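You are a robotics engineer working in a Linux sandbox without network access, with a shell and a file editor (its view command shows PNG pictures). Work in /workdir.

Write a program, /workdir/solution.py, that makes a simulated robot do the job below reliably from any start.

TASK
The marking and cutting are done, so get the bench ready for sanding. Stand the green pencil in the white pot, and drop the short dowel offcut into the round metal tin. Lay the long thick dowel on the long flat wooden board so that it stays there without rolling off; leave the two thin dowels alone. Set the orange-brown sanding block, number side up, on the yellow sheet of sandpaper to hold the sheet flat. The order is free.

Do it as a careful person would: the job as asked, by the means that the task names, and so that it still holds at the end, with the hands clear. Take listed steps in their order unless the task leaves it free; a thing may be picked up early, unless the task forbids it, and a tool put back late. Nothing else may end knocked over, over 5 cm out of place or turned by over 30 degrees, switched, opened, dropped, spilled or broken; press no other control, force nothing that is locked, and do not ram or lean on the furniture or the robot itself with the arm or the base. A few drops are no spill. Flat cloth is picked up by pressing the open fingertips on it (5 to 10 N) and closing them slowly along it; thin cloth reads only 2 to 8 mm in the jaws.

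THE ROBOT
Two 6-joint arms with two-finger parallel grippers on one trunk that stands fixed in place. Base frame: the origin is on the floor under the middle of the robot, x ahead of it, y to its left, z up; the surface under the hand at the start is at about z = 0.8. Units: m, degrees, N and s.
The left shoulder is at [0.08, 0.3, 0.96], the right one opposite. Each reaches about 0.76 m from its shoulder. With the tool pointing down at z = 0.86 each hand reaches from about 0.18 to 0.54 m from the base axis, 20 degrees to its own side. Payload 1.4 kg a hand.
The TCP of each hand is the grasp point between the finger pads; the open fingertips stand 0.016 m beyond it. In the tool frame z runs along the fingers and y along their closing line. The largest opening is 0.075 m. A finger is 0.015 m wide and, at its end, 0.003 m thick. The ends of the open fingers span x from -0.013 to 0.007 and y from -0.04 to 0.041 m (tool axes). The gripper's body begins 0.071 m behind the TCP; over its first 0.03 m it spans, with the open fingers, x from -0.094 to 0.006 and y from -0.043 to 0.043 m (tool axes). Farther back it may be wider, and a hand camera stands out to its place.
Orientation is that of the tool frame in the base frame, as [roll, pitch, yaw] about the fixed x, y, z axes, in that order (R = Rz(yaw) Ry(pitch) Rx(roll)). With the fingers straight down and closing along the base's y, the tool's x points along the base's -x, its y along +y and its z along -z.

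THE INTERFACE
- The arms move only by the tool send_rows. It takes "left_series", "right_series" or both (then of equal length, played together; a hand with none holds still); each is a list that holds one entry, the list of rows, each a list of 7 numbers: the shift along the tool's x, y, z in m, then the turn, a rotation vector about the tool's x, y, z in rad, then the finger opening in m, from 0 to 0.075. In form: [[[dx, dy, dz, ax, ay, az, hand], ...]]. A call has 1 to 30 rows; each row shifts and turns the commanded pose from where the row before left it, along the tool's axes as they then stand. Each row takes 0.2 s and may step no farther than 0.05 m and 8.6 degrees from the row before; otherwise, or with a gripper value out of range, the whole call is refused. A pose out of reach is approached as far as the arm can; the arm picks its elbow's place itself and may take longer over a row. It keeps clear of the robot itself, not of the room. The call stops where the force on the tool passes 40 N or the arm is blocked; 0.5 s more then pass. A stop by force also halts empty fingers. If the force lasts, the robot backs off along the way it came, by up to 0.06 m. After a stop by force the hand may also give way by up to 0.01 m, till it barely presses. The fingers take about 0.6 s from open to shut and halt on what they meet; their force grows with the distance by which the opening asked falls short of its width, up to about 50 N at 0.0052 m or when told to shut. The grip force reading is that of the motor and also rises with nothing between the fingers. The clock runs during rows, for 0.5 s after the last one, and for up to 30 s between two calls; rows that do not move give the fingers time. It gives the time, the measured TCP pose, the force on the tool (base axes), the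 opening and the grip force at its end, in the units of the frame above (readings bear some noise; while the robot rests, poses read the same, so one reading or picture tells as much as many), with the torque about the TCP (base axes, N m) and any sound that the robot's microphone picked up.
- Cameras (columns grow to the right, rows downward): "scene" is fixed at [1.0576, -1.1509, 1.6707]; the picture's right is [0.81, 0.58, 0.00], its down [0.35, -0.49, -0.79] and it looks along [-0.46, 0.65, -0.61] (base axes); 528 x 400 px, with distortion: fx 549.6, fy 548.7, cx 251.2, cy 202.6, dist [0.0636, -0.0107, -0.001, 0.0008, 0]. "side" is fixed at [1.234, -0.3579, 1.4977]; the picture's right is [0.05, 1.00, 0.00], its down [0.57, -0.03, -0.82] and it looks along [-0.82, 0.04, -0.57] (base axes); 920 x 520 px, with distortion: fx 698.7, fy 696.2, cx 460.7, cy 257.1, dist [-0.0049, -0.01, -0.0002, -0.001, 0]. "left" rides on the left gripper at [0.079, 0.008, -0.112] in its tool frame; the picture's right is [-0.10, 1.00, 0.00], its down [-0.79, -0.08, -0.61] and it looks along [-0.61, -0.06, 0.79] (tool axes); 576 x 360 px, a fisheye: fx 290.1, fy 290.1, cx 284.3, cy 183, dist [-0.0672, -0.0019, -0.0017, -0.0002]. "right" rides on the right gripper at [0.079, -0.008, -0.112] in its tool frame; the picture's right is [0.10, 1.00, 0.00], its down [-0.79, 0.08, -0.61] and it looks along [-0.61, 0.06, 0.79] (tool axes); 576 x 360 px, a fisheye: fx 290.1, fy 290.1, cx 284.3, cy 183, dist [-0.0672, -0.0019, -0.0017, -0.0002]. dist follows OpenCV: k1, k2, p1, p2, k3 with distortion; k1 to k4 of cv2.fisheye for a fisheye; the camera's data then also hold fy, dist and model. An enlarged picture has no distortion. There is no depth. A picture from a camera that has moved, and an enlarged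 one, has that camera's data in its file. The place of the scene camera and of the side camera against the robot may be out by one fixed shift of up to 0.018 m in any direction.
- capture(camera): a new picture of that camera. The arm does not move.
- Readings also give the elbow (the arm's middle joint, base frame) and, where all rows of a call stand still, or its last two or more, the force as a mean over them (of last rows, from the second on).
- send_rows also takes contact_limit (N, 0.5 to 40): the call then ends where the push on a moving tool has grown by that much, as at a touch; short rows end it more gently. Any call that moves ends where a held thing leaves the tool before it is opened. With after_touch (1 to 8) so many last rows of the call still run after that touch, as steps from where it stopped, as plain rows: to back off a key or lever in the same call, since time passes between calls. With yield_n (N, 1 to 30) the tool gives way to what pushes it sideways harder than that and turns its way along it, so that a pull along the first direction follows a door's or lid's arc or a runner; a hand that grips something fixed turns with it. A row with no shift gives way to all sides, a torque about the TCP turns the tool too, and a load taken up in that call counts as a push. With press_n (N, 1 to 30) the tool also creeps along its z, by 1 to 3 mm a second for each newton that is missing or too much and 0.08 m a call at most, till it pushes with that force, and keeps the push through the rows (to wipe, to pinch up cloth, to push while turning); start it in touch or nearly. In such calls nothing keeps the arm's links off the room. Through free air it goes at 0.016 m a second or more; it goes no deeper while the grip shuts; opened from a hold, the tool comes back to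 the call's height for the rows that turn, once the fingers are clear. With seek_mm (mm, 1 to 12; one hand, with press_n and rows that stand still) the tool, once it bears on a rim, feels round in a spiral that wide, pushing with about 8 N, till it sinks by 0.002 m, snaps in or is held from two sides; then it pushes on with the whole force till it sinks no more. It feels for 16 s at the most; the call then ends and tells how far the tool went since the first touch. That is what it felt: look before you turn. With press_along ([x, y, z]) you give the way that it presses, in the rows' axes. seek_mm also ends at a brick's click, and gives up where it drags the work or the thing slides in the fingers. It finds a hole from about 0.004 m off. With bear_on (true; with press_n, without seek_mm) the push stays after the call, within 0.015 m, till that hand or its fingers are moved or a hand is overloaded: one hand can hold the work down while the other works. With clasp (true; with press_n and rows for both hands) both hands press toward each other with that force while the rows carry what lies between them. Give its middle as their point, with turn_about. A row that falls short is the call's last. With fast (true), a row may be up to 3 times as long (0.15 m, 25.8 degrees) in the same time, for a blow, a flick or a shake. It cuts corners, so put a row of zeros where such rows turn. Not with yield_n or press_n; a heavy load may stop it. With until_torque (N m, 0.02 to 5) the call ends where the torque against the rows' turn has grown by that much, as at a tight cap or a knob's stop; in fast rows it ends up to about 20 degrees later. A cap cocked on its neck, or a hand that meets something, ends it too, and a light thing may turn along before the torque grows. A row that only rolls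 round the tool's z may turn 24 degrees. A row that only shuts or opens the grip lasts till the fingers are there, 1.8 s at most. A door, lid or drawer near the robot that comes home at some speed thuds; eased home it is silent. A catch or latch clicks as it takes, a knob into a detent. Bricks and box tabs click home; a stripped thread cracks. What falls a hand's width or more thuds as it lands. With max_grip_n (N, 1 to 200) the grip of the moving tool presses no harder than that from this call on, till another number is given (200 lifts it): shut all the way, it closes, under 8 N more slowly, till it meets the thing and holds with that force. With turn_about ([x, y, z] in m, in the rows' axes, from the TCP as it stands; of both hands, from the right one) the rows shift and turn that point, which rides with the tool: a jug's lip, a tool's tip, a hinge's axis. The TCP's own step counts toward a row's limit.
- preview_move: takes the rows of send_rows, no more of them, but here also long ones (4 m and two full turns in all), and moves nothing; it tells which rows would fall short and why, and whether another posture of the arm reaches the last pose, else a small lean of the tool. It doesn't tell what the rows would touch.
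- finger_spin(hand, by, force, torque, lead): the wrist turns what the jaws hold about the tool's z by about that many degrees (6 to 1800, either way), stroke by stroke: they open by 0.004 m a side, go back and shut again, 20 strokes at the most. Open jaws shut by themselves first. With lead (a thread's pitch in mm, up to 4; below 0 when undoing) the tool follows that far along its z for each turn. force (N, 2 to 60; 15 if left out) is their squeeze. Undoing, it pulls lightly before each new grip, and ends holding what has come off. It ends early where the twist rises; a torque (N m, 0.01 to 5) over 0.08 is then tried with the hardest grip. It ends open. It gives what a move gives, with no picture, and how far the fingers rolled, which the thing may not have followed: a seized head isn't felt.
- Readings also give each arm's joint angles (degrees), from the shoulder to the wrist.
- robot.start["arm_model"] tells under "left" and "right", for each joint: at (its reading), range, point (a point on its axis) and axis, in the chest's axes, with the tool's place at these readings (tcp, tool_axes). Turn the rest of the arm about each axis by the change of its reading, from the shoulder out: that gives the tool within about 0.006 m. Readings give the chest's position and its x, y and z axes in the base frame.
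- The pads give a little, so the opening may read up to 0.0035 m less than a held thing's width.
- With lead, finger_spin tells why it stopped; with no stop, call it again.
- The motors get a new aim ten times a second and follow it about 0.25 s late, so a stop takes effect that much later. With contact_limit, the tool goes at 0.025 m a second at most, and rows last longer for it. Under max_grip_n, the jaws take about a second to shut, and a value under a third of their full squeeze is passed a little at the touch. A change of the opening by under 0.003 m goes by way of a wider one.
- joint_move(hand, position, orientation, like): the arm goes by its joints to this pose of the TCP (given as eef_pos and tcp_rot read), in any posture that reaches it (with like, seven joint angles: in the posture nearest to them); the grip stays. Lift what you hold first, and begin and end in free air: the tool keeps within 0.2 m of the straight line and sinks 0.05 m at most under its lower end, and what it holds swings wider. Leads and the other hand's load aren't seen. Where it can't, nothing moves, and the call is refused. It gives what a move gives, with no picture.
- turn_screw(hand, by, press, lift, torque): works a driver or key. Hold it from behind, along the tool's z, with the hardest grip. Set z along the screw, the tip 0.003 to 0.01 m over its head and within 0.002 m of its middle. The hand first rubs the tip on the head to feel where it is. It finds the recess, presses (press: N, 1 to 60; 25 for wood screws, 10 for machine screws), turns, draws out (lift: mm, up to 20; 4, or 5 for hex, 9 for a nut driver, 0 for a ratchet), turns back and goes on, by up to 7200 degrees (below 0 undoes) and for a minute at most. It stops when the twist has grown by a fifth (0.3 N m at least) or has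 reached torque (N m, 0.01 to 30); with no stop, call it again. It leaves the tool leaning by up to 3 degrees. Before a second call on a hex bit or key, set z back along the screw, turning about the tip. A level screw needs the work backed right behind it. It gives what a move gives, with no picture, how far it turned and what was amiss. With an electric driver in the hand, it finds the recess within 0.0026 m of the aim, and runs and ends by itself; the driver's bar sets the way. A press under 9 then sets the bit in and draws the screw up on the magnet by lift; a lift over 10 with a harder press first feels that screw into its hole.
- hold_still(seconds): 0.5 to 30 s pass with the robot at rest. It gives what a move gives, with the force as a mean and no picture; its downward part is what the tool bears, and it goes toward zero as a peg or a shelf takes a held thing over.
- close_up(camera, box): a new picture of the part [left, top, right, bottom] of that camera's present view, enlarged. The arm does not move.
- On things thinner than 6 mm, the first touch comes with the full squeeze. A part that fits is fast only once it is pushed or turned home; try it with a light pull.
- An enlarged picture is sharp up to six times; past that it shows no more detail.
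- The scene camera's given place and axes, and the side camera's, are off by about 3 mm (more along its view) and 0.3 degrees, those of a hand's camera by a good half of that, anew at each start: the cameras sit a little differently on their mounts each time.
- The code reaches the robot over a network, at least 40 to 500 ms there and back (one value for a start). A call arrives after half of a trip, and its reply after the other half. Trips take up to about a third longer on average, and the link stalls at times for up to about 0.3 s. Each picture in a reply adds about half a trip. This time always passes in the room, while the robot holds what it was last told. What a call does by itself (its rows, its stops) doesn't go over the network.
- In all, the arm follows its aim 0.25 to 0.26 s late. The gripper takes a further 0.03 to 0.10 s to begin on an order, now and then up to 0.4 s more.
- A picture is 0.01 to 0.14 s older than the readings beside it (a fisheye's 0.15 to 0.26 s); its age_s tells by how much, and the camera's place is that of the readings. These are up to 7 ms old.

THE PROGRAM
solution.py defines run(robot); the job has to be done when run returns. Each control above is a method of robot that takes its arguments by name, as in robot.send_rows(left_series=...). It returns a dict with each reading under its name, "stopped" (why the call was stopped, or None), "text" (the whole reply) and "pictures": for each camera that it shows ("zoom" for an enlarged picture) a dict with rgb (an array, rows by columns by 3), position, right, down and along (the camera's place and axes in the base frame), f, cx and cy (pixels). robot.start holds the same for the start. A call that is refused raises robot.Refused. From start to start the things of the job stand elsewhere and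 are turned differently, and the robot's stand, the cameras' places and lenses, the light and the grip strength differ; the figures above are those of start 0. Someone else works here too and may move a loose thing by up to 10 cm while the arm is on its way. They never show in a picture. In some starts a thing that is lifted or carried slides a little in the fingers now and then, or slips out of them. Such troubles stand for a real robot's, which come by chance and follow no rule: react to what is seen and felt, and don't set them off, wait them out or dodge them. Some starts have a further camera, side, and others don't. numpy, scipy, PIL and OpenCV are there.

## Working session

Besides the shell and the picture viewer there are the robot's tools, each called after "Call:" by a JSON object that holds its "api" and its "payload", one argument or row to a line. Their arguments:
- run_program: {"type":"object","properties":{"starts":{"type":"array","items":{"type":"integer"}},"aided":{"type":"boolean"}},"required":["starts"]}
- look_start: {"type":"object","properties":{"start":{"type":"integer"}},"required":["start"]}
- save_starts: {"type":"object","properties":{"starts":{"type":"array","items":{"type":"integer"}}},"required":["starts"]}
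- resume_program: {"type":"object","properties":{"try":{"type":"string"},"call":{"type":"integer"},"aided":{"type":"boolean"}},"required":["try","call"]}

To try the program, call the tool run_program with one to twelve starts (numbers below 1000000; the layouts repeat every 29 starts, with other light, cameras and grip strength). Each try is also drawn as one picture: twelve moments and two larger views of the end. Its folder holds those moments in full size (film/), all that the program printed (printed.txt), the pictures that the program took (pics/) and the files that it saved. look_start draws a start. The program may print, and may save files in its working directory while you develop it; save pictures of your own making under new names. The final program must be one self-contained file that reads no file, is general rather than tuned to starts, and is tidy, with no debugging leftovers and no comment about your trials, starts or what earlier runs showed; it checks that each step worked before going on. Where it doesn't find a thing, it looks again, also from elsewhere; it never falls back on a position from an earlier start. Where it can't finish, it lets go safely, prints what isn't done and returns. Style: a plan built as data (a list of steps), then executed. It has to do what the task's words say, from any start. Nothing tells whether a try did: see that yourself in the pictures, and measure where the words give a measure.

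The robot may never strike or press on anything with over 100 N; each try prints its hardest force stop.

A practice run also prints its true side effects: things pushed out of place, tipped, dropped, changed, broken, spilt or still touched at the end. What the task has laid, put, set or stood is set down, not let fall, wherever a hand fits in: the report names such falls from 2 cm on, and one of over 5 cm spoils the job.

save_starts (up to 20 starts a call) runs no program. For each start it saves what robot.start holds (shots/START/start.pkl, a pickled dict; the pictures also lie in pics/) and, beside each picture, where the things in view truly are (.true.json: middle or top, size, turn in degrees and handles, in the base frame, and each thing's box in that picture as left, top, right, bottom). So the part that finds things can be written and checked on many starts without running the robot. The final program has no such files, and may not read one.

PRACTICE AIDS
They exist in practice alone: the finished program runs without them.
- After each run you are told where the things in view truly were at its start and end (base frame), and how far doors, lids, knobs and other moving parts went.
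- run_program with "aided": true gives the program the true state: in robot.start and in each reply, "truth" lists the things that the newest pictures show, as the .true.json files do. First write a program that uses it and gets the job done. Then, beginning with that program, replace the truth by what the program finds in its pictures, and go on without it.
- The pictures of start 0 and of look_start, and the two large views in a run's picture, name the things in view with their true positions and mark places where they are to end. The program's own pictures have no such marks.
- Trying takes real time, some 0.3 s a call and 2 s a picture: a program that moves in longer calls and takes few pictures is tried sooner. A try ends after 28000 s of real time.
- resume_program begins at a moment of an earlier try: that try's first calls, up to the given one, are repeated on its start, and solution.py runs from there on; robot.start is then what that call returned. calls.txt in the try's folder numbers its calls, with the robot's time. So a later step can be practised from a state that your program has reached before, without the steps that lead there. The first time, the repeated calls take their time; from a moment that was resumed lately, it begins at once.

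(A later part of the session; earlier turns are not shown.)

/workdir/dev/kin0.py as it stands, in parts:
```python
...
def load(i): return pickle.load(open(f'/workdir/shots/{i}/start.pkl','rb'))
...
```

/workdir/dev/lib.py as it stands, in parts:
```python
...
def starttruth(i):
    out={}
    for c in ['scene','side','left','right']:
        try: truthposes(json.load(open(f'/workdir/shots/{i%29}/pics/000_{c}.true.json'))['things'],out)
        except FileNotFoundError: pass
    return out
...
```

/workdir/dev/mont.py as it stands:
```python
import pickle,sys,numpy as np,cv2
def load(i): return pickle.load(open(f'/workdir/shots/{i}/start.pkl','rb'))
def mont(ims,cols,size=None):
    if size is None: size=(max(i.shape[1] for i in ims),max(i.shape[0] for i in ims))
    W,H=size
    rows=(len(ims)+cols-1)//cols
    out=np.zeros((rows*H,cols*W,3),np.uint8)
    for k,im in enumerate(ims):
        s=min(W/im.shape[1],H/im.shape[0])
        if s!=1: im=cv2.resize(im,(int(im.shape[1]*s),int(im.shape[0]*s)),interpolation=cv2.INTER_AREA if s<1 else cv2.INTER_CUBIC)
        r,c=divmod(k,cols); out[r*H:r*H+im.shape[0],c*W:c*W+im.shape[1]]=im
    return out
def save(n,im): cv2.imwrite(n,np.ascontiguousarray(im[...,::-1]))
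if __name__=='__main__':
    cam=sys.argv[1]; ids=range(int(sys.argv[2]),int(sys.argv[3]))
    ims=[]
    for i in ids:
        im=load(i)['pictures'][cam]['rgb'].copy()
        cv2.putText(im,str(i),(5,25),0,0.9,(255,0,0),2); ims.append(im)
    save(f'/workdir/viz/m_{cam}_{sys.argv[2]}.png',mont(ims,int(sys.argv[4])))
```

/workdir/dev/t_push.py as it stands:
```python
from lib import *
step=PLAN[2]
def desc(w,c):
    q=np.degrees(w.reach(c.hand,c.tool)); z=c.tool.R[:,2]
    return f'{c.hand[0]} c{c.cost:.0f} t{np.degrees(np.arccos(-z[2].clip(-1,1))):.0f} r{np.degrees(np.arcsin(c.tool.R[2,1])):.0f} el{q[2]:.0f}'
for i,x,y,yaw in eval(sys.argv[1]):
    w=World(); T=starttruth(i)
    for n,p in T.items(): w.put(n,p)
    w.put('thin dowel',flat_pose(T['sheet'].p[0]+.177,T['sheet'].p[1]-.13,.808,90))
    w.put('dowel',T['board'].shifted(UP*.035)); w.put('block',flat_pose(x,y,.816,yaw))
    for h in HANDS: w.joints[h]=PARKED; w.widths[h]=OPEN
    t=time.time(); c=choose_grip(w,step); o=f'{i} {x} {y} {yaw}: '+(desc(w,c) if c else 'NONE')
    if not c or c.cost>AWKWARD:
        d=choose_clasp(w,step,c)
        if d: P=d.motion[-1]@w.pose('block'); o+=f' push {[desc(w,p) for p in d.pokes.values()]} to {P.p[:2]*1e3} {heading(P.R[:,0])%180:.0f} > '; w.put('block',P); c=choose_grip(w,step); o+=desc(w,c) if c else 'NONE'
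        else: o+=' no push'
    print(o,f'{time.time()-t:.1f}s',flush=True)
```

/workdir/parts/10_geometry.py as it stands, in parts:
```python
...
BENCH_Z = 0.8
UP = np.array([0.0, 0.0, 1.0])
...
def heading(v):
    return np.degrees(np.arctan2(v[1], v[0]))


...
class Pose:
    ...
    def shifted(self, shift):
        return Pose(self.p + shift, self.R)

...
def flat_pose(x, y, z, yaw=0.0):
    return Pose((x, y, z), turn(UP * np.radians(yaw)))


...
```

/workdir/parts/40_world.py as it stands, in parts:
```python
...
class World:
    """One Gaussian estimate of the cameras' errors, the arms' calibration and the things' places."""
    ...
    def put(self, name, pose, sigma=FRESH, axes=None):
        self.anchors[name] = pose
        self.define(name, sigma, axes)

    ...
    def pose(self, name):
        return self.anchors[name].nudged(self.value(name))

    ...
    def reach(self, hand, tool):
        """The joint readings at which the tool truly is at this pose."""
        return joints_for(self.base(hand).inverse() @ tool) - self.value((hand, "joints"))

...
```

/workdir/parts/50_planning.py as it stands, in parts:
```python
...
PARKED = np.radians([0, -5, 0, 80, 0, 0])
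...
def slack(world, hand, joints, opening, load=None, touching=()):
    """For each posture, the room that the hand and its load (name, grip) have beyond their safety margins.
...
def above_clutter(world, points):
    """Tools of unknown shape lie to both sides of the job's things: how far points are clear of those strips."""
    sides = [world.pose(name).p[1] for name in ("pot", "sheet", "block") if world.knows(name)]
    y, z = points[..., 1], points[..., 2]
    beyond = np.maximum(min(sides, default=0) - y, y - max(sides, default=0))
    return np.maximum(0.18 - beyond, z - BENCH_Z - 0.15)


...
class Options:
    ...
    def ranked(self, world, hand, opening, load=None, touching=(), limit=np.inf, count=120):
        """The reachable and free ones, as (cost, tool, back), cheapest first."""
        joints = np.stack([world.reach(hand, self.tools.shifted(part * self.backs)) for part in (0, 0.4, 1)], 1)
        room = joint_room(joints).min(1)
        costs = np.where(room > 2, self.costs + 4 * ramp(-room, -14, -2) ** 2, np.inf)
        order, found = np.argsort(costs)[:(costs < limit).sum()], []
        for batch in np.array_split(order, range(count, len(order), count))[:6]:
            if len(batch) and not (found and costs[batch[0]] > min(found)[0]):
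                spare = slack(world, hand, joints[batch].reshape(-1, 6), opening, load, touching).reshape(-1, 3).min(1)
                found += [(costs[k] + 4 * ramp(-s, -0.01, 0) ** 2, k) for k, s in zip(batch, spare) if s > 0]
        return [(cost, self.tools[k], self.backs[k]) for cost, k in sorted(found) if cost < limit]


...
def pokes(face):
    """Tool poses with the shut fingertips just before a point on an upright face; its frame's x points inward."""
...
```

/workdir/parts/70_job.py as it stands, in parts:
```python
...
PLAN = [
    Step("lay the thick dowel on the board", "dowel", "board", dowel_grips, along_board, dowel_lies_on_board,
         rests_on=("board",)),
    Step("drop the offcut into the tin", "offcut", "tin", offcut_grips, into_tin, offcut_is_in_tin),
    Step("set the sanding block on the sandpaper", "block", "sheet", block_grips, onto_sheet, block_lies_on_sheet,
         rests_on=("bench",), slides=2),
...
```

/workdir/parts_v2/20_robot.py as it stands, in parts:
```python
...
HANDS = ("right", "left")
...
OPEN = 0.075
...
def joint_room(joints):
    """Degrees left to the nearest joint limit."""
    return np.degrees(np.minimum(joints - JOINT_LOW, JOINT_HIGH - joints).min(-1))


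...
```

```bash
cd /workdir; cat parts/40_world.py; cat dev/lib.py dev/debug.py dev/tr.py; ls runs
```

```text
# ---------------------------------------------------------------- what is believed about the bench and the robot

WORK_AREA = (np.array([0.2, -0.85]), np.array([0.92, 0.5]))
FRESH = np.array([0.02, 0.02, 1e-4, 1e-4, 1e-4, 0.1])
SLIDING = np.array([0.006, 0.001, 0.004, 0.01, 0.1, 0.01])
HELD = np.array([0.001, 0.0005, 0.0005, 0.005, 0.008, 0.005])


class World:
    """One Gaussian estimate of the cameras' errors, the arms' calibration and the things' places."""

    def __init__(self):
        self.mean, self.cov, self.slots = np.zeros(0), np.zeros((0, 0)), {}
        self.anchors, self.bench_shades, self.joints, self.widths = {}, {}, {}, {}
        self.loads = dict.fromkeys(HANDS)  # (name, tool pose in the thing's frame)
        self.inside = {}  # things that were let go in a vessel
        self.origins = {}  # where things were taken from
        self.astray = set(KINDS)  # things that may be far from where they are believed
        self.sightings = {name: [] for name in KINDS}  # (place, merit) of what looked like a stray thing
        for key in ("picture", *KINDS):
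            self.define(key, FRESH)
        self.define("shift", [0.01] * 3)
        for camera in ("scene", "side"):
            self.define(camera, [0.003] * 3 + [0.004] * 3)
        for hand in HANDS:
            self.define((hand, "joints"), np.radians([0.8, 0.8, 0.8, 4, 3, 4]))
            self.define((hand, "base"), [0.014] * 3 + [0.004, 0.008, 0.002])
            self.define((hand, "mount"), [0.001] * 3 + [0.002] * 3)

    def define(self, key, sigma, axes=None):
        """Start a group of unknowns anew, with these standard deviations (along axes, for a nudge)."""
        if key not in self.slots:
            self.slots[key] = slice(len(self.mean), len(self.mean) + len(sigma))
            self.mean, self.cov = np.pad(self.mean, (0, len(sigma))), np.pad(self.cov, (0, len(sigma)))
        slot = self.slots[key]
        spread = np.diag(sigma) if axes is None else np.kron(np.eye(2), axes) * sigma
        self.mean[slot], self.cov[slot], self.cov[:, slot] = 0, 0, 0
        self.cov[slot, slot] = spread @ spread.T

    def loosen(self, key, sigma):
        self.cov[self.slots[key], self.slots[key]] += np.diag(np.square(sigma))

    def value(self, key):
        return self.mean[self.slots[key]]

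    # things

    def put(self, name, pose, sigma=FRESH, axes=None):
        self.anchors[name] = pose
        self.define(name, sigma, axes)

    def release(self, name, pose):
        """Believe a pose only vaguely, in the ways that the thing can move: on its support, or between the pads."""
        holder = self.holder(name)
        self.put(name, pose, *((SLIDING, self.tool(holder).R) if holder else (FRESH,)))

    def holder(self, name):
        return next((hand for hand, load in self.loads.items() if load and load[0] == name), None)

    def take_hold(self, hand, name):
        self.loads[hand] = name, self.pose(name).inverse() @ self.tool(hand)

    def lose_hold(self, hand):
        """The load has left the fingers and lies on what is below it. Returns its name."""
        name, self.loads[hand] = self.loads[hand][0], None
        pose = self.pose(name)
        height = KINDS[name].rest + KINDS["board"].size[2] * self.over_board(pose, 0.0)
        self.put(name, flat_pose(*pose.p[:2], height, heading(pose.R[:, 0])))
        return name

    def forget(self, name):
        self.anchors.pop(name, None)
        self.lose_track(name)

    def lose_track(self, name):
        self.astray.add(name)
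        self.sightings[name] = []

    def knows(self, name):
        return name in self.anchors

    def pose(self, name):
        return self.anchors[name].nudged(self.value(name))

    def bodies(self, without=()):
        return [(KINDS[name].body, self.pose(name)) for name in self.anchors if name not in (*without, "sheet")]

    # arms

    def move_arm(self, hand, joints, width):
        self.joints[hand], self.widths[hand] = joints, width
        if self.loads[hand]:
            name, grip = self.loads[hand]
            self.put(name, self.tool(hand) @ grip.inverse(), HELD, self.tool(hand).R)

    def base(self, hand):
        return Pose(SHOULDER[hand]).nudged(self.value((hand, "base")))

    def links(self, hand, joints):
        return [self.base(hand) @ link for link in link_poses(joints + self.value((hand, "joints")))]

    def tool(self, hand, joints=None):
        """Where the tool truly is at these joint readings (by default the latest)."""
        return self.links(hand, self.joints[hand] if joints is None else joints)[5] @ TOOL_AT_ZERO

    def reach(self, hand, tool):
        """The joint readings at which the tool truly is at this pose."""
        return joints_for(self.base(hand).inverse() @ tool) - self.value((hand, "joints"))

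    def arm_parts(self, hand, joints=None, width=None):
        """The arm as placed solids: fingers, palm, camera, links."""
        links = self.links(hand, self.joints[hand] if joints is None else joints)
        tool, half = links[5] @ TOOL_AT_ZERO, (self.widths[hand] if width is None else width) / 2
        return ([(solid, tool @ Pose((0, side * half, 0))) for side, solid in FINGERS]
                + [(solid, tool) for solid in PALM + CAMERA_PARTS] + [(solid, links[k]) for k, solid in ARM_LINKS])

    # pictures

    def place_view(self, view):
        """Set the view's pose and what it sees of the robot; returns d pose / d unknowns."""
        slopes, hand = np.zeros((6, len(self.mean))), view.camera
        slopes[:, self.slots["picture"]] = np.eye(6)
        if hand in HANDS:
            joints = self.joints[hand]
            mount = (Pose(SHOULDER[hand]) @ link_poses(joints)[5] @ TOOL_AT_ZERO).inverse() @ view.told
            tool = self.tool(hand)
            pose = tool @ mount.nudged(self.value((hand, "mount")))
            for k, link in enumerate(self.links(hand, joints)):
                axis = link.R @ JOINT_AXES[k]
                slopes[:, self.slots[hand, "joints"].start + k] = np.r_[
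                    np.cross(axis, pose.p - link.out(JOINT_POINTS[k])), axis]
            slopes[:, self.slots[hand, "base"]] = np.block([[np.eye(3), np.cross(pose.p - SHOULDER[hand], np.eye(3))],
                                                            [np.zeros((3, 3)), np.eye(3)]])
            slopes[:, self.slots[hand, "mount"]] = np.kron(np.eye(2), tool.R)
        else:
            pose = view.told.nudged(self.value(view.camera)).shifted(self.value("shift"))
            slopes[:, self.slots[view.camera]] = np.eye(6)
            slopes[:3, self.slots["shift"]] = np.eye(3)
        view.pose = pose.nudged(self.value("picture"))
        view.robot_parts = [(solid, Pose()) for solid in TRUNK]
        for other in HANDS:
            view.robot_parts += self.arm_parts(other)[:len(FINGERS) + len(PALM) if other == hand else None]
        return slopes

    def outline(self, view, name):
        others = [n for n in self.anchors if n not in (name, "sheet")]
        alike = [n for n in others if KINDS[n].tone == KINDS[name].tone and {n, name} != {"dowel", "board"}]
        placed = {n: (KINDS[n].body, self.pose(n)) for n in others}
        return Outline(view, KINDS[name], self.pose(name), view.robot_parts + list(placed.values()),
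                       [placed[n] for n in alike])

    def align(self, view):
        """Coarse step for a view whose pose is still vague: try many poses against the things' colours."""
        random, start = np.random.default_rng(0), self.mean.copy()
        for scale, tries in ((1.0, 3000), (0.4, 1000), (0.15, 1000)):
            slopes = self.place_view(view)
            outlines = [self.outline(view, name) for name in self.anchors]
            spread = slopes @ self.cov @ slopes.T
            nudges = random.multivariate_normal(np.zeros(6), spread * scale ** 2, tries)
            moves = [-np.einsum("pij,nj->npi", o.motion(view.pose.p)[::2], nudges) for o in outlines]
            if not any(move.size for move in moves):
                return
            blur = np.clip(np.concatenate(moves, 1).std() / 3, 1.5, 6)
            total = nudges + slopes @ (self.mean - start)
            scores = -0.15 * (total @ np.linalg.inv(spread) * total).sum(1)
            for outline, move in zip(outlines, moves):
                tone_map = cv2.GaussianBlur(view.tones[outline.tone], (0, 0), blur)
                pixels, step = outline.pixels[::2] + move, blur * outline.normals[::2]
                scores += (sample(tone_map, pixels - step) - sample(tone_map, pixels + step)) @ outline.weights[::2]
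            gain = self.cov @ slopes.T @ np.linalg.inv(spread)
            for name in self.anchors:
                gain[self.slots[name]] = 0
            self.mean = self.mean + gain @ nudges[np.argsort(-scores)[:3]].mean(0)

    def fit(self, view, names, prior, reaches):
        """Move the estimate till the named things' outlines lie on the picture's edges; returns its covariance."""
        prior_weight = np.linalg.inv(self.cov)
        weight = prior_weight
        for reach in reaches:
            view_slopes, rows, offsets, weights = self.place_view(view), [], [], []
            for name in names:
                outline = self.outline(view, name)
                across = (outline.normals / outline.grain)[:, None]
                row = -(across @ outline.motion(view.pose.p))[:, 0] @ view_slopes
                row[:, self.slots[name]] += (across @ outline.motion(self.pose(name).p))[:, 0]
                offset, clear = outline.edges(reach)
                rows.append(row)
                offsets.append(offset)
                weights.append(clear * outline.weights / (1 + outline.weights.sum() / 40))
            if not rows:
                break
            rows, offsets, weights = (np.concatenate(part) for part in (rows, offsets, weights))
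            step = np.zeros(len(self.mean))
            for _ in range(4):
                trust = weights / (1 + ((offsets - rows @ step) / (reach / 2.5)) ** 2) ** 2
                weight = prior_weight + rows.T @ (rows * trust[:, None])
                step = np.linalg.solve(weight, rows.T @ (trust * offsets) + prior_weight @ (prior - self.mean))
            self.mean = self.mean + step
        self.place_view(view)
        return np.linalg.inv(weight)

    def tone_map(self, view, name):
        """The thing's colour class in a view, NaN where the robot or another thing is."""
        covered = view.covered("robot", view.robot_parts)
        for other in self.anchors.keys() - {name, "sheet"}:
            covered = covered | view.covered(other, [(KINDS[other].body, self.pose(other))])
        return np.where(covered, np.nan, view.tones[KINDS[name].tone]).astype(np.float32)

    def merit(self, view, name, tone_map):
        """How well the believed pose fits the picture: by its edges alone, and together with its colour."""
        outline = self.outline(view, name)
        support = outline.support() * (outline.share > 0.2)
        colour = match_scores(view, KINDS[name], tone_map, self.pose(name), np.zeros((1, 3)))[0]
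        return support, support * (0.7 + 0.3 * ramp(outline.share, 0.2, 0.7)) + colour

    def over_board(self, pose, margin):
        """Whether the middle of a thing is over the board, that far inside its long edges."""
        reach = KINDS["board"].size[:2] / 2 - margin
        return self.knows("board") and (abs(self.pose("board").into(pose.p)[:2]) < reach).all()

    def candidates(self, view, name, tone_map):
        """Poses in which a loose thing may be, going by its colour."""
        kind, (low, high) = KINDS[name], WORK_AREA
        if name not in self.astray:
            middle = self.pose(name).p[:2]
            low, high = np.maximum(low, middle - 0.14), np.minimum(high, middle + 0.14)
        found = search(view, kind, tone_map, low, high, kind.rest)
        if name != "board":
            found = [(score, pose) for score, pose in found if not self.over_board(pose, -0.3 * kind.width)]
        if name == "dowel" and self.knows("board") and name in self.astray:
            middle = self.pose("board").p[:2]
            on_top = search(view, kind, tone_map, middle - 0.1, middle + 0.1, kind.rest + KINDS["board"].size[2])
            found += [(score, pose) for score, pose in on_top if self.over_board(pose, 0.0)]
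        return [pose for score, pose in found if score > 0.25]

    def backing(self, name, pose):
        """How much earlier pictures speak for a small stray thing being at this place."""
        if name not in self.astray or KINDS[name].long:
            return 0.0
        return sum(merit for place, merit in self.sightings[name] if np.linalg.norm(place - pose.p) < 0.03)

    def rival(self, view, name):
        """A pose that explains the pictures clearly better than the one believed, or None."""
        kind, tone_map, holder = KINDS[name], self.tone_map(view, name), self.holder(name)
        best, starts, to_beat, old, sighted = None, [], 0.0, None, []
        if self.knows(name):
            old = self.pose(name)
            starts = [old]
            to_beat = self.merit(view, name, tone_map)[1] + self.backing(name, old) + (0.06 if kind.long else 0.2)
        if holder:
            starts.append(slide_search(view, kind, tone_map, old, self.tool(holder)))
        else:
            starts += self.candidates(view, name, tone_map)
        saved = self.mean.copy(), self.cov.copy(), dict(self.anchors)
        for start in starts:
            self.release(name, start)
            self.fit(view, [name], self.mean.copy(), (5, 3, 2))
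            pose, (support, merit) = self.pose(name), self.merit(view, name, tone_map)
            if support > 0.6 and merit > 0.85 and (name in self.astray or vacated(view, kind, tone_map, old, pose)):
                if all(np.linalg.norm(place - pose.p) > 0.03 for place, _ in sighted):
                    sighted.append((pose.p, merit))
                merit += self.backing(name, pose) - (8 * apart(name, old, pose) if holder else 0)
                if merit > to_beat:
                    best, to_beat = pose, merit
            self.mean, self.cov, self.anchors = (part.copy() for part in saved)
            self.place_view(view)
        self.sightings[name] += sighted
        return best

    def patch_area(self, view, name, hue):
        """The area in the middle of a thing's top, or of a vessel's mouth, that stands out in this hue."""
        kind, step = KINDS[name], 0.002
        grid = np.stack(np.meshgrid(*[np.arange(-0.05, 0.05, step)] * 2, kind.size[2] / 2), -1).reshape(-1, 3)
        points = self.pose(name).out(grid[np.hypot(grid[:, 0], grid[:, 1]) < kind.width / 2 - 0.008])
        pixels, seen = view.project(points)
        seen &= ~view.hidden(points, view.robot_parts + self.bodies([name]), 0.006)
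        if seen.mean() < 0.4:
            return 0.0
        values = sample(view.shade, pixels[seen]) @ hue
        return (values > np.median(values) + 0.11).sum() * step ** 2

    def observe(self, camera, picture, wanted=()):
        """Take in a picture: register it, follow the known things and seek the wanted ones. Returns the view."""
        view = View(camera, picture)
        self.define("picture", [7e-4] * 3 + [2e-3] * 3 if camera in HANDS else [2e-4] * 6)
        for name in self.anchors:
            self.loosen(name, [4e-4, 4e-4, 0, 0, 0, 2e-4 / KINDS[name].size[0]])
        if camera in HANDS:
            self.loosen((camera, "base"), [5e-4] * 3 + [0] * 3)
            self.loosen((camera, "joints"), [7e-4] * 6)
        self.place_view(view)
        if camera not in self.bench_shades:
            self.bench_shades[camera] = view.bench_shade()
        view.tones = tones_of(view.shade - self.bench_shades[camera])
        prior = self.mean.copy()
        if self.anchors:
            self.align(view)
            self.fit(view, list(self.anchors), prior, (8, 5, 3, 2))
        view.moved = []
        outlines = {name: self.outline(view, name) for name in self.anchors
                    if name not in (*wanted, *BYSTANDERS) and not self.holder(name)}
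        doubtful = [name for name, outline in outlines.items() if outline.share > 0.4 and outline.support() < 0.35]
        for name in (*wanted, *doubtful):
            pose = self.rival(view, name)
            if pose is not None:
                view.moved.append(name)
                view.masks.pop(name, None)
                self.release(name, pose)
                prior[self.slots[name]] = 0
        if view.moved:
            self.fit(view, list(self.anchors), prior, (5, 3))
        outlines = {name: self.outline(view, name) for name in self.anchors}
        view.share = {name: outline.share for name, outline in outlines.items()}
        view.support = {name: outline.support() for name, outline in outlines.items()}
        view.seen = {name for name in outlines if view.support[name] > 0.5 and view.share[name] > 0.15}
        self.cov = self.fit(view, [name for name in outlines if view.support[name] > 0.4], prior, (3, 2))
        self.astray -= {name for name in view.seen if KINDS[name].long or self.backing(name, self.pose(name)) > 2}
        for name in view.seen:
            if self.holder(name):
                self.take_hold(self.holder(name), name)
        return view
import sys,pickle,json,glob,time
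sys.path.insert(0,'/workdir/dev')
for _f in sorted(glob.glob('/workdir/parts/[1-9]*.py')): exec(compile(open(_f).read(),_f,'exec'))
from mont import load,mont,save
np.set_printoptions(precision=1,suppress=True,linewidth=220)
NAMES={'pencil':'pencil','pen pot':'pot','dowel end':'offcut','scrap tin':'tin','thick four-spot dowel':'dowel','backer board':'board','coarse sanding block':'block','sandpaper sheet':'sheet','thin dowel':'thin dowel','fine sanding block':'grey block'}
def truthposes(T,out=None):
    out={} if out is None else out
    for t in T:
        if t['name']=='backer board top': t=dict(name='backer board',centre=[*t['top'][:2],.819],yaw=t['yaw'])
        n=NAMES.get(t['name'])
        if not n: continue
        y=t.get('yaw')
        if y is None: c=np.array(t['own_corners']); y=heading(c[0]-c[3])
        if n=='thin dowel' and n in out and abs(out[n].p[0]-t['centre'][0])>.01: n='other thin dowel'
        out[n]=flat_pose(*t['centre'],y)
    return out
def starttruth(i):
    out={}
    for c in ['scene','side','left','right']:
        try: truthposes(json.load(open(f'/workdir/shots/{i%29}/pics/000_{c}.true.json'))['things'],out)
        except FileNotFoundError: pass
    return out
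def feed(w,r):
    for h in HANDS:
        T=Pose(np.array(r[h+'_eef_pos'])-SHOULDER[h],Rotation.from_euler('xyz',r[h+'_tcp_rot'],degrees=True).as_matrix())
        w.joints[h]=joints_for(T); w.widths[h]=r[h+'_width']
def show(w,v,S=1,robot=True,label=''):
    im=cv2.resize(v.rgb,None,fx=S,fy=S,interpolation=cv2.INTER_CUBIC)
    def dots(uv,col,r=10):
        for q in (uv+.5)*S-.5: cv2.circle(im,tuple((q*16).astype(int)),r,col,-1,cv2.LINE_AA,4)
    for n in w.anchors:
        o=w.outline(v,n); off,cl=o.edges(3); g=(cl>.5)&(abs(off)<1.6); dots(o.pixels[g],(0,255,255)); dots(o.pixels[~g],(255,0,0))
    if robot:
        for s,P in v.robot_parts:
            X,sp,_=silhouette(s,P,v.pose.p); X=(X[:,None]+np.linspace(-.5,.5,12)[:,None]*sp[:,None]).reshape(-1,3); uv,ok=v.project(X); dots(uv[ok],(255,0,255),5)
    cv2.putText(im,label,(5,22),0,.7,(255,255,0),2)
    return im
def errs(w,T):
    names=[n for n in T if w.knows(n) and 'thin' not in n]
    if not names: return 'nothing'
    d={n:w.pose(n).p-T[n].p for n in names}; m=np.median(list(d.values()),0); o=f'off {m[:2]*1e3} '
    for n in T:
        if not w.knows(n): o+=f'[{n} MISSING] '
        elif n in d:
            e=np.linalg.norm(d[n]-m)*1e3; y=(heading(w.pose(n).R[:,0])-heading(T[n].R[:,0])+90)%180-90 if len(KINDS[n].turns)>1 and n!='offcut' else 0
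            o+=f'{n[:3]} {e:.0f}' +(f'/{y:.0f}' if abs(y)>2 else '')+('!!! ' if e>10 or abs(y)>5 else ' ')
    return o
def restore(run,call,apply=True):
    """World right after (or before) the look whose capture was call number `call`."""
    L=pickle.load(open(glob.glob('/workdir/runs/'+run+'*')[0]+'/log.pkl','rb'))
    for k,e in enumerate(L):
        if e[0]=='look' and e[1]['call']==call: break
    else: raise KeyError(call)
    st=pickle.loads(e[2]); w=World()
    w.mean,w.cov,an,w.joints,w.widths,w.bench_shades,w.inside,lo=st[:8]
    w.astray=st[8] if len(st)>8 else set()
    if len(st)>9: w.sightings=st[9]
    w.anchors={n:Pose(*p) for n,p in an.items()}; w.loads={h:l and (l[0],Pose(l[1],l[2])) for h,l in lo.items()}
    cam=e[1]['camera']; pic=L[k-1][2]['pictures'][cam]
    v=w.observe(cam,pic,*e[1]['args']) if apply else None
    return w,v,pic,e[1],L[k-1][2]


# ---- development wrapper (not part of the final program)
import pickle as _pickle, time as _time, traceback as _tb
np.set_printoptions(precision=1, suppress=True, linewidth=220)
_NAMES={'pencil':'pencil','pen pot':'pot','dowel end':'offcut','scrap tin':'tin','thick four-spot dowel':'dowel','backer board':'board','coarse sanding block':'block','sandpaper sheet':'sheet'}
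_LOG=[];_T=[0];_N=[0]
class _Spy:
    def __init__(s,robot): s._r=robot; s.start=robot.start; s.Refused=robot.Refused; _LOG.append(('start',{},robot.start))
    def __getattr__(s,n):
        f=getattr(s._r,n)
        def g(**k):
            r=f(**k); _N[0]+=1; _LOG.append((n,k,dict(r))); _T[0]=r.get('t',_T[0])
            if r.get('stopped'): print(f'#{_N[0]} STOPPED',r['stopped'])
            for key in r:
                if 'sound' in key or 'reach' in key or 'heard' in key: print(f'#{_N[0]} NOTE',key,r[key])
            return r
        return g
def _show(w,v,label):
    im=v.rgb.copy()
    for n in w.anchors:
        o=w.outline(v,n); off,cl=o.edges(3); g=(cl>.5)&(abs(off)<1.6)
        for uv,col in((o.pixels[g],(0,255,255)),(o.pixels[~g],(255,0,0))):
            for q in uv: cv2.circle(im,tuple((q*16).astype(int)),10,col,-1,cv2.LINE_AA,4)
    cv2.putText(im,label,(5,22),0,.7,(255,255,0),2); return im
_look=Rig.look
def _dlook(s,camera,*a,**k):
    w=s.world; before=_pickle.dumps((w.mean,w.cov,{n:(p.p,p.R) for n,p in w.anchors.items()},dict(w.joints),dict(w.widths),dict(w.bench_shades),dict(w.inside),{h:l and (l[0],l[1].p,l[1].R) for h,l in w.loads.items()},set(w.astray),w.sightings))
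    P0={n:w.pose(n) for n in w.anchors}; t=_time.process_time(); v=_look(s,camera,*a,**k)
    for n in v.moved:
        if n in P0 and _N[0]>20 and apart(n,P0[n],w.pose(n))>.012: print(f'#{_N[0]} JUMP {camera} {n} {apart(n,P0[n],w.pose(n))*1e3:.0f}',w.holder(n) or '')
    _LOG.append(('look',dict(camera=camera,args=a,call=_N[0]),before))
    o=f'#{_N[0]} t{_T[0]:.0f} {camera} {_time.process_time()-t:.1f}s '+''.join(str(min(9,int(v.support[n]*10))) if v.share.get(n,0)>.1 else '-' for n in KINDS)+f' moved {v.moved}'
    T={_NAMES[t['name']]:np.array(t['centre']) for t in _LOG[-2][2].get('truth',[]) if t['name'] in _NAMES}
    d={n:(w.pose(n).p-T[n])*1e3 for n in T if w.knows(n)}
    if len(d)>=5 or not hasattr(s,'_off'): s._off=np.median(list(d.values()),0)*(1,1,0) if d else np.zeros(3)
    o+=''.join(f' {n}{e-s._off}' for n,e in d.items() if np.linalg.norm(e-s._off)>5)
    for h,l in w.loads.items():
        if l: g=l[1].inverse(); o+=f' | {l[0]} in hand {g.p*1e3} ax {np.degrees(np.arctan2(g.R[2,0],abs(g.R[0,0]))):.0f} w {w.widths[h]*1e3:.1f}'
    print(o); cv2.imwrite(f'v{_N[0]:03d}.jpg',_show(w,v,f'{_N[0]} {camera}')[...,::-1]); return v
Rig.look=_dlook
_FIRST=[];_glide=Rig.glide
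def _dglide(s,hand,*a,**k): _glide(s,hand,*a,**k); _FIRST.append(s.world.tool(hand).p)
Rig.glide=_dglide
_travel=Rig.travel
def _dtravel(s,hand,goal):
    _travel(s,hand,goal); print(f'#{_N[0]} travel {hand} to {s.world.tool(hand,goal).p*1e3} err {(s.world.tool(hand).p-s.world.tool(hand,goal).p)*1e3}')
Rig.travel=_dtravel
_settle=Rig.settle
def _dsettle(s,hand,tool,*a,**k):
    _FIRST.clear(); n=_N[0]; m=_settle(s,hand,tool,*a,**k); r=_LOG[-1][2]
    print(f'#{_N[0]} settle x{_N[0]-n} to {tool.p*1e3} err {(s.world.tool(hand).p-tool.p)*1e3} first {(_FIRST[0]-tool.p)*1e3} lead {(read_pose(hand,s.aims[hand]).p-read_pose(hand,s.world.joints[hand]).p)*1e3} F {np.array(r[hand+"_force"])}'); return m
Rig.settle=_dsettle
_lower=lower
def lower(rig,hand,tool,back):
    n=_N[0]; _lower(rig,hand,tool,back); print(f'#{_N[0]} lower x{_N[0]-n} err {(rig.world.tool(hand).p-tool.p)*1e3}')
_jaws=Rig.jaws
def _djaws(s,hand,opening,*a,**k):
    p=s.world.tool(hand).p; n=_N[0]; _jaws(s,hand,opening,*a,**k); r=_LOG[-1][2]
    if n==_N[0]: return
    print(f'#{_N[0]} jaws {opening*1e3:.0f} -> {s.world.widths[hand]*1e3:.1f} grip {r[hand+"_grasp_force"]} moved {(s.world.tool(hand).p-p)*1e3}')
Rig.jaws=_djaws
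for _nm in ('slide','put_back','find'):
    def _wrap(f,nm):
        def g(rig,*a): print(f'#{_N[0]} {nm}' if nm=='find' else f'{_N[0]} {nm}',[x for x in a if isinstance(x,(str,np.ndarray))]); return f(rig,*a)
        return g
    globals()[_nm]=_wrap(globals()[_nm],_nm)
_pa=World.patch_area
def _dpa(s,v,n,h): a=_pa(s,v,n,h); print(f'#{_N[0]} patch {n} {a*1e6:.0f}'); return a
World.patch_area=_dpa
def _chk(f):
    def g(rig):
        n=_N[0]; r=f(rig); print(('#' if r and _N[0]-n<9 else '')+f'{_N[0]} check {f.__name__} {r} in {_N[0]-n} calls'); return r
    return g
PLAN=[s._replace(check=_chk(s.check)) for s in PLAN]
_run=run
def run(robot):
    import io,contextlib
    buf=io.StringIO()
    with contextlib.redirect_stdout(buf):
        try: _run(_Spy(robot))
        except Exception: print('TROUBLE CRASH',_tb.format_exc())
    open('trace.txt','w').write(buf.getvalue())
    print('\n'.join(l[:200] for l in buf.getvalue().splitlines() if not l.startswith('#') or 'STOPPED' in l or 'JUMP' in l))
    _pickle.dump(_LOG,open('log.pkl','wb'))
# truth changes over a run: python dev/tr.py RUN  (things not in a hand: jumps; things in a hand: pose in the read tool frame)
from lib import *
L=pickle.load(open(glob.glob('/workdir/runs/'+sys.argv[1]+'*')[0]+'/log.pkl','rb'))
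last={};n=0;keys=set()
for e in L:
    if e[0]=='look': continue
    n+=e[0]!='start'; r=e[2]
    if 'right_eef_pos' not in r: continue
    for t in r.get('truth',[]):
        nm=NAMES.get(t['name'],t['name'] if t['name'] in('palm sander','tape measure','cordless drill') else None)
        if not nm or 'thin' in nm: continue
        c=np.array(t['centre']); y=t.get('yaw') or 0
        if nm in last and (np.linalg.norm(c-last[nm][0])>(.003 if nm in KINDS else .0005)) and (len(sys.argv)<3 or nm in sys.argv[2]):
            h=min(HANDS,key=lambda h:np.linalg.norm(r[h+'_eef_pos']-c)); T=Pose(r[h+'_eef_pos'],Rotation.from_euler('xyz',r[h+'_tcp_rot'],degrees=True).as_matrix())
            print(f"#{last[nm][2]}-{n} t{r['t']:.0f} {e[0][:4]} {nm} by {(c-last[nm][0])*1e3} yaw {last[nm][1]}>{y} z{c[2]} | in {h} {T.into(c)*1e3} w{r[h+'_width']*1e3:.0f}")
        last[nm]=c,y,n
003_start0
004_start12
004_start18
004_start4
004_start9
005_start0
006_start0
006_start1
006_start3
006_start4
007_start60
007_start63
007_start65
007_start66
007_start68
007_start69
007_start71
007_start72
008_start65
009_start65
010_start102
010_start103
010_start105
010_start71
010_start92
010_start93
011_start93
012_start121
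012_start122
013_start122
013_start150
013_start151
014_start151
```

```bash
cd /workdir/dev; export OPENBLAS_NUM_THREADS=1; cat > t_clasp.py <<'EOF'
from lib import *
step=PLAN[2]
for i,x,y,yaw in eval(sys.argv[1]):
    w=World(); T=starttruth(i)
    for n,p in T.items(): w.put(n,p)
    w.put('thin dowel',flat_pose(T['sheet'].p[0]+.177,T['sheet'].p[1]-.13,.808,90))
    w.put('dowel',T['board'].shifted(UP*.035)); w.put('block',flat_pose(x,y,.816,yaw))
    for h in HANDS: w.joints[h]=PARKED; w.widths[h]=OPEN
    print({n:(w.pose(n).p[:2]*1e3,round(heading(w.pose(n).R[:,0]))) for n in w.anchors})
    name='block'; pose, half = w.pose(name), .06
    frame = flat_pose(*pose.p, heading(pose.R[:, 0]) % 180)
    faces = {"right": frame @ flat_pose(-half, 0.012, 0.002), "left": frame @ flat_pose(half, 0.012, 0.002, 180)}
    for h in HANDS:
        o=pokes(faces[h]); j=np.stack([w.reach(h,o.tools.shifted(p*o.backs)) for p in (0,.4,1)],1); room=joint_room(j).min(1)
        ok=room>2
        print(h,faces[h].p*1e3,'reachable',ok.sum(),'best room',room.max(), 'ranked',len(o.ranked(w,h,0.)))
        for k in np.argsort(-room)[:6]:
            z=o.tools.R[k][:,2]; print('   ',f'room {room[k]:.0f} tilt {np.degrees(np.arccos(-z[2])):.0f} head {heading(z):.0f}',np.degrees(j[k,0]),slack(w,h,j[k],0.)*1e3)
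EOF
python t_clasp.py "[(6,.694,.007,89),(27,.69,.04,79)]"; python t_plan.py "range(29)" 0 2>&1 | cut -c1-200
```

```text
{'pencil': (array([ 570., -410.]), 90), 'pot': (array([ 638., -644.]), 31), 'offcut': (array([ 643., -517.]), 57), 'tin': (array([ 657., -343.]), 28), 'dowel': (array([ 381., -382.]), 93), 'board': (array([ 381., -382.]), 93), 'block': (array([694.,   7.]), 89), 'sheet': (array([ 620., -160.]), 10), 'grey block': (array([750., 280.]), 82), 'thin dowel': (array([ 797., -290.]), 90)}
right [681.  -52.8 818. ] reachable 102 best room 52.83828179584271 ranked 75
    room 53 tilt 60 head 29 [ 21.6  57.2 -11.6 -15.3   6.4 -48.7] [ 0.2 12.9 25. ]
    room 53 tilt 60 head 19 [ 17.7  57.4 -13.6 -13.9   1.2  44.3] [ 3.  12.1 25. ]
    room 52 tilt 60 head 19 [ 21.5  57.5 -14.2 -13.3  -2.2   1.3] [-16.4   3.6  25. ]
    room 52 tilt 60 head 39 [ 18.8  57.6 -12.9 -13.1  17.4 -55.4] [ 0.2 13.6 25. ]
    room 52 tilt 60 head 19 [ 24.4  57.9 -13.1 -14.7  -4.7 -42.3] [-1.9 12.1 25. ]
    room 52 tilt 60 head 29 [ 18.9  58.  -15.2 -12.3   8.8  -5.1] [-16.4   3.6  25. ]
left [683.   67.2 818. ] reachable 98 best room 53.426046904711804 ranked 3
    room 53 tilt 60 head -31 [-19.5  56.6 -10.5 -15.6 -10.   50.8] [-45.8 -53.4 -64.7]
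    room 53 tilt 60 head -21 [-19.4  56.9 -13.  -13.9  -1.4   0.8] [-16.4   3.6  10.4]
    room 53 tilt 60 head -21 [-22.3  56.9 -11.1 -15.8   1.1  44.4] [-29.4 -35.9 -45.6]
    room 53 tilt 60 head -41 [-16.7  57.4 -12.6 -12.4 -20.9  57.7] [-57.3 -65.9 -74. ]
    room 53 tilt 60 head -21 [-15.6  57.4 -13.5 -13.8  -4.7 -42.3] [-19.8 -19.9 -10.5]
    room 52 tilt 60 head -31 [-16.8  57.7 -14.9 -12.1 -12.3   7.2] [-16.4  -9.7 -18. ]
{'pencil': (array([ 608., -507.]), 27), 'pot': (array([ 543., -696.]), 75), 'offcut': (array([ 625., -626.]), -61), 'tin': (array([ 579., -353.]), 151), 'dowel': (array([ 331., -432.]), 93), 'board': (array([ 331., -432.]), 93), 'block': (array([690.,  40.]), 79), 'sheet': (array([ 570., -210.]), 10), 'grey block': (array([700., 230.]), 82), 'thin dowel': (array([ 747., -340.]), 90)}
right [666.8 -16.6 818. ] reachable 141 best room 53.52211680834385 ranked 110
    room 54 tilt 60 head 9 [ 24.7  56.5 -11.9 -13.6 -13.6  53. ] [ 3.  12.1 25. ]
    room 53 tilt 60 head 19 [ 22.   57.  -12.7 -14.3  -2.6  46.5] [ 3.  12.9 25. ]
    room 53 tilt 60 head 29 [ 26.   57.3 -11.9 -15.4   2.6 -46.5] [ 0.2 13.6 25. ]
    room 53 tilt 60 head 39 [ 23.2  57.3 -12.2 -14.2  13.7 -53.1] [ 0.2 14.2 25. ]
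    room 52 tilt 60 head 19 [ 25.8  57.6 -14.5 -13.   -5.9   3.4] [-16.4   3.6  25. ]
    room 52 tilt 60 head 29 [ 23.1  57.7 -14.6 -13.    5.1  -2.9] [-16.4   3.6  25. ]
left [689.7 101.2 818. ] reachable 67 best room 54.01439204520087 ranked 0
    room 54 tilt 60 head -31 [-15.6  56.   -9.4 -15.6 -13.3  52.8] [-46.7 -54.2 -65.4]
    room 53 tilt 60 head -41 [-12.9  57.1 -12.4 -11.5 -24.1  60. ] [-58.2 -66.7 -74.6]
    room 53 tilt 60 head -31 [-13.   57.5 -14.5 -11.7 -15.5   9.2] [-16.4  -9.6 -18.7]
    room 52 tilt 55 head -31 [-16.   56.7 -15.6  -5.2 -12.3  53.8] [-45.6 -52.9 -57.6]
    room 49 tilt 55 head -41 [-13.4  57.9 -18.5  -1.1 -22.3  61.7] [-56.9 -65.1 -67.6]
    room 48 tilt 60 head -31 [ -9.4  60.1 -19.5  -8.8 -18.6 -33.8] [-31.9 -34.  -16.7]
5 block l c8 t52 r-5 push ['r c3 t30 r21', 'l c3 t25 r-17'] to [546.  65.] 93 > block r c3 t48 r-5 > c0 t48 r-5 |  4s
6 block NONE 2s
11 pencil r c5 t30 r0 > c4 t60 r-22 |  3s
```

```bash
cd /workdir/dev; export OPENBLAS_NUM_THREADS=1; cat > t_cl.py <<'EOF'
from lib import *
seen=set()
for i in range(29):
    T={}
    for c in ['scene','side']:
        try:
            for t in json.load(open(f'/workdir/shots/{i}/pics/000_{c}.true.json'))['things']: T[t['name']]=t
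        except FileNotFoundError: pass
    if i==6:
        for n,t in T.items(): print(n,{k:v for k,v in t.items() if k in('centre','size','yaw','top')})
    S=starttruth(i)
    print(i,'block',S['block'].p[:2]*1e3,round(heading(S['block'].R[:,0])%180),'sheet',S['sheet'].p[:2]*1e3,'pot',S['pot'].p[:2]*1e3,'tape',np.array(T.get('tape measure',{}).get('centre',[0,0]))[:2]*1e3)
EOF
python t_cl.py
```

```text
0 block [553.  95.] 18 sheet [ 570. -110.] pot [ 561. -638.] tape [340. 320.]
1 block [551. 134.] 5 sheet [ 570. -110.] pot [ 648. -510.] tape [340. 320.]
2 block [645. 124.] 111 sheet [570. -60.] pot [ 607. -566.] tape [340. 370.]
3 block [531. -33.] 36 sheet [ 520. -210.] pot [ 480. -685.] tape [290. 220.]
4 block [473. 158.] 4 sheet [ 520. -110.] pot [ 539. -660.] tape [290. 320.]
5 block [546.  65.] 108 sheet [ 570. -160.] pot [ 579. -671.] tape [340. 270.]
pencil {'centre': [0.57, -0.41, 0.804], 'size': [0.172, 0.008, 0.008], 'yaw': 90.0}
pen pot {'centre': [0.638, -0.644, 0.85], 'size': [0.08, 0.078, 0.1], 'yaw': 31.0}
dowel end {'centre': [0.643, -0.517, 0.815], 'size': [0.031, 0.031, 0.03], 'yaw': 57.0}
scrap tin {'centre': [0.657, -0.343, 0.835], 'size': [0.1, 0.1, 0.07], 'yaw': 28.0}
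thick four-spot dowel {'centre': [0.495, -0.283, 0.816], 'size': [0.762, 0.032, 0.032], 'yaw': 92.0}
backer board top {'top': [0.381, -0.382, 0.838], 'size': [0.66, 0.088], 'yaw': 93.0}
coarse sanding block {'centre': [0.694, 0.007, 0.816], 'size': [0.12, 0.064, 0.032], 'yaw': 89.0}
sandpaper sheet {'centre': [0.62, -0.16, 0.8]}
tape measure {'centre': [0.39, 0.27, 0.833], 'size': [0.072, 0.032, 0.067], 'yaw': 110.0}
sander switch {'centre': [0.501, 0.457, 0.887]}
palm sander {'centre': [0.465, 0.474, 0.867], 'size': [0.135, 0.14, 0.128], 'yaw': 164.0}
battery pack {'centre': [0.448, -0.906, 0.823], 'size': [0.108, 0.072, 0.046], 'yaw': -62.0}
backer board {'centre': [0.381, -0.382, 0.819], 'size': [0.66, 0.089, 0.038], 'yaw': 93.0}
fine sanding block {'centre': [0.75, 0.28, 0.816], 'size': [0.12, 0.064, 0.032], 'yaw': 82.0}
cordless drill {'centre': [0.449, -0.908, 0.936], 'size': [0.14, 0.066, 0.179], 'yaw': -62.0}
6 block [694.   7.] 89 sheet [ 620. -160.] pot [ 638. -644.] tape [390. 270.]
7 block [496.   8.] 11 sheet [ 520. -210.] pot [ 549. -708.] tape [290. 220.]
8 block [582. 129.] 102 sheet [ 570. -110.] pot [ 648. -613.] tape [340. 320.]
9 block [532.  80.] 26 sheet [ 520. -110.] pot [ 528. -622.] tape [290. 320.]
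10 block [564.  -7.] 162 sheet [ 570. -160.] pot [ 602. -611.] tape [340. 270.]
11 block [578.  34.] 52 sheet [ 570. -160.] pot [ 637. -647.] tape [340. 270.]
12 block [569.  58.] 30 sheet [ 520. -160.] pot [ 519. -536.] tape [290. 270.]
13 block [566.  94.] 31 sheet [ 570. -160.] pot [ 557. -606.] tape [340. 270.]
14 block [511.  41.] 148 sheet [ 520. -110.] pot [ 512. -566.] tape [290. 320.]
15 block [513.  43.] 169 sheet [ 520. -160.] pot [ 521. -658.] tape [290. 270.]
16 block [488.  88.] 174 sheet [ 570. -160.] pot [ 622. -640.] tape [340. 270.]
17 block [558. 153.] 48 sheet [ 520. -110.] pot [ 496. -589.] tape [290. 320.]
18 block [629.  75.] 73 sheet [ 570. -160.] pot [ 551. -697.] tape [340. 270.]
19 block [633.   5.] 56 sheet [ 570. -160.] pot [ 593. -705.] tape [340. 270.]
20 block [471.  91.] 137 sheet [ 570. -160.] pot [ 582. -701.] tape [340. 270.]
21 block [584.  -6.] 38 sheet [ 520. -160.] pot [ 492. -680.] tape [290. 270.]
22 block [571. 179.] 29 sheet [520. -10.] pot [ 613. -497.] tape [290. 420.]
23 block [467. 134.] 163 sheet [ 520. -110.] pot [ 571. -633.] tape [290. 320.]
24 block [483.  62.] 162 sheet [ 520. -160.] pot [ 589. -602.] tape [290. 270.]
25 block [584.  35.] 117 sheet [ 570. -110.] pot [ 545. -627.] tape [340. 320.]
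26 block [568.  92.] 29 sheet [ 520. -160.] pot [ 501. -674.] tape [290. 270.]
27 block [609.  37.] 79 sheet [ 570. -210.] pot [ 543. -696.] tape [340. 220.]
28 block [526.  36.] 90 sheet [ 570. -160.] pot [ 644. -598.] tape [340. 270.]
```

View /workdir/shots/6/pics/000_side.png

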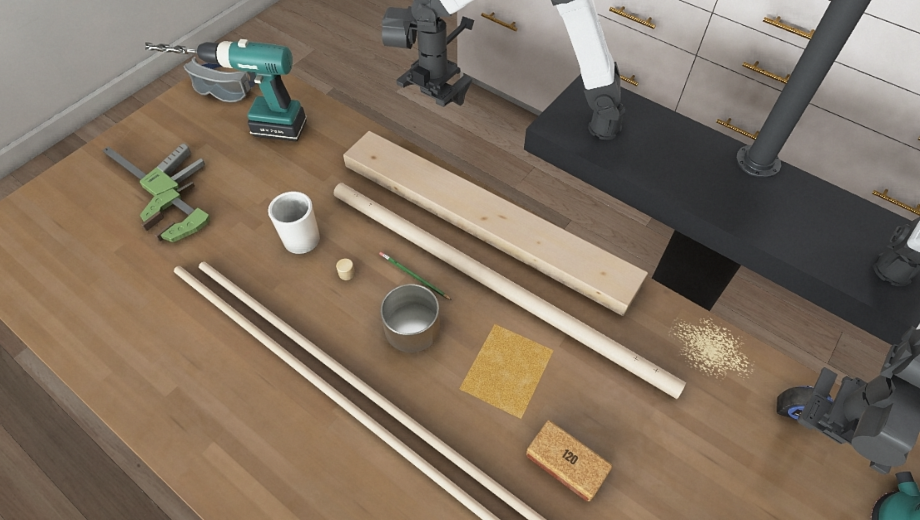

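```bash
cd /workdir/dev; export OPENBLAS_NUM_THREADS=1; python - <<'EOF'
p='/workdir/parts/50_planning.py'; s=open(p).read()
s=s.replace("return np.maximum(0.18 - beyond, z - BENCH_Z - 0.15)","return np.maximum(0.18 - beyond, z - BENCH_Z - np.clip(beyond - 0.15, 0.075, 0.15))")
open(p,'w').write(s)
EOF
python t_clasp.py "[(6,.694,.007,89)]" | cut -c1-160; python t_push.py "[(6,.694,.007,89),(6,.746,.007,89),(27,.69,.04,79),(18,.69,.07,73),(5,.546,.065,108),(2,.68,.05,111),(8,.66,.13,102),(2,.72,.15,111),(19,.72,.005,56)]"
```

```text
{'pencil': (array([ 570., -410.]), 90), 'pot': (array([ 638., -644.]), 31), 'offcut': (array([ 643., -517.]), 57), 'tin': (array([ 657., -343.]), 28), 'dowel': 
right [681.  -52.8 818. ] reachable 102 best room 52.83828179584271 ranked 75
    room 53 tilt 60 head 29 [ 21.6  57.2 -11.6 -15.3   6.4 -48.7] [ 0.2 12.9 25. ]
    room 53 tilt 60 head 19 [ 17.7  57.4 -13.6 -13.9   1.2  44.3] [ 3.  12.1 25. ]
    room 52 tilt 60 head 19 [ 21.5  57.5 -14.2 -13.3  -2.2   1.3] [-16.4   3.6  25. ]
    room 52 tilt 60 head 39 [ 18.8  57.6 -12.9 -13.1  17.4 -55.4] [ 0.2 13.6 25. ]
    room 52 tilt 60 head 19 [ 24.4  57.9 -13.1 -14.7  -4.7 -42.3] [-1.9 12.1 25. ]
    room 52 tilt 60 head 29 [ 18.9  58.  -15.2 -12.3   8.8  -5.1] [-16.4   3.6  25. ]
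left [683.   67.2 818. ] reachable 98 best room 53.426046904711804 ranked 20
    room 53 tilt 60 head -31 [-19.5  56.6 -10.5 -15.6 -10.   50.8] [-43.6 -37.8 -18.2]
    room 53 tilt 60 head -21 [-19.4  56.9 -13.  -13.9  -1.4   0.8] [-16.4   3.6  11. ]
    room 53 tilt 60 head -21 [-22.3  56.9 -11.1 -15.8   1.1  44.4] [-29.4 -27.5 -16.4]
    room 53 tilt 60 head -41 [-16.7  57.4 -12.6 -12.4 -20.9  57.7] [-54.6 -53.2 -37.4]
    room 53 tilt 60 head -21 [-15.6  57.4 -13.5 -13.8  -4.7 -42.3] [ 3.  12.1 21.6]
    room 52 tilt 60 head -31 [-16.8  57.7 -14.9 -12.1 -12.3   7.2] [-16.4  -6.6 -17.1]
6 0.694 0.007 89: NONE no push 1.3s
6 0.746 0.007 89: NONE push ['r c4 t55 r35 el-53', 'l c6 t50 r50 el-40'] to [646.   7.] 74 > r c5 t52 r-5 el-52 0.4s
27 0.69 0.04 79: NONE no push 1.2s
18 0.69 0.07 73: NONE no push 1.3s
5 0.546 0.065 108: l c5 t48 r0 el-6 0.1s
2 0.68 0.05 111: l c11 t53 r10 el-55 push ['r c4 t55 r35 el-55', 'l c3 t30 r-21 el-53'] to [580.  50.] 111 > l c2 t40 r-0 el-30 1.4s
8 0.66 0.13 102: l c12 t53 r10 el-53 push ['r c4 t55 r35 el-44', 'l c3 t30 r-21 el-43'] to [560. 130.] 102 > l c3 t48 r0 el-15 1.8s
2 0.72 0.15 111: NONE no push 1.2s
19 0.72 0.005 56: r c12 t53 r-10 el-60 no push 1.2s
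```

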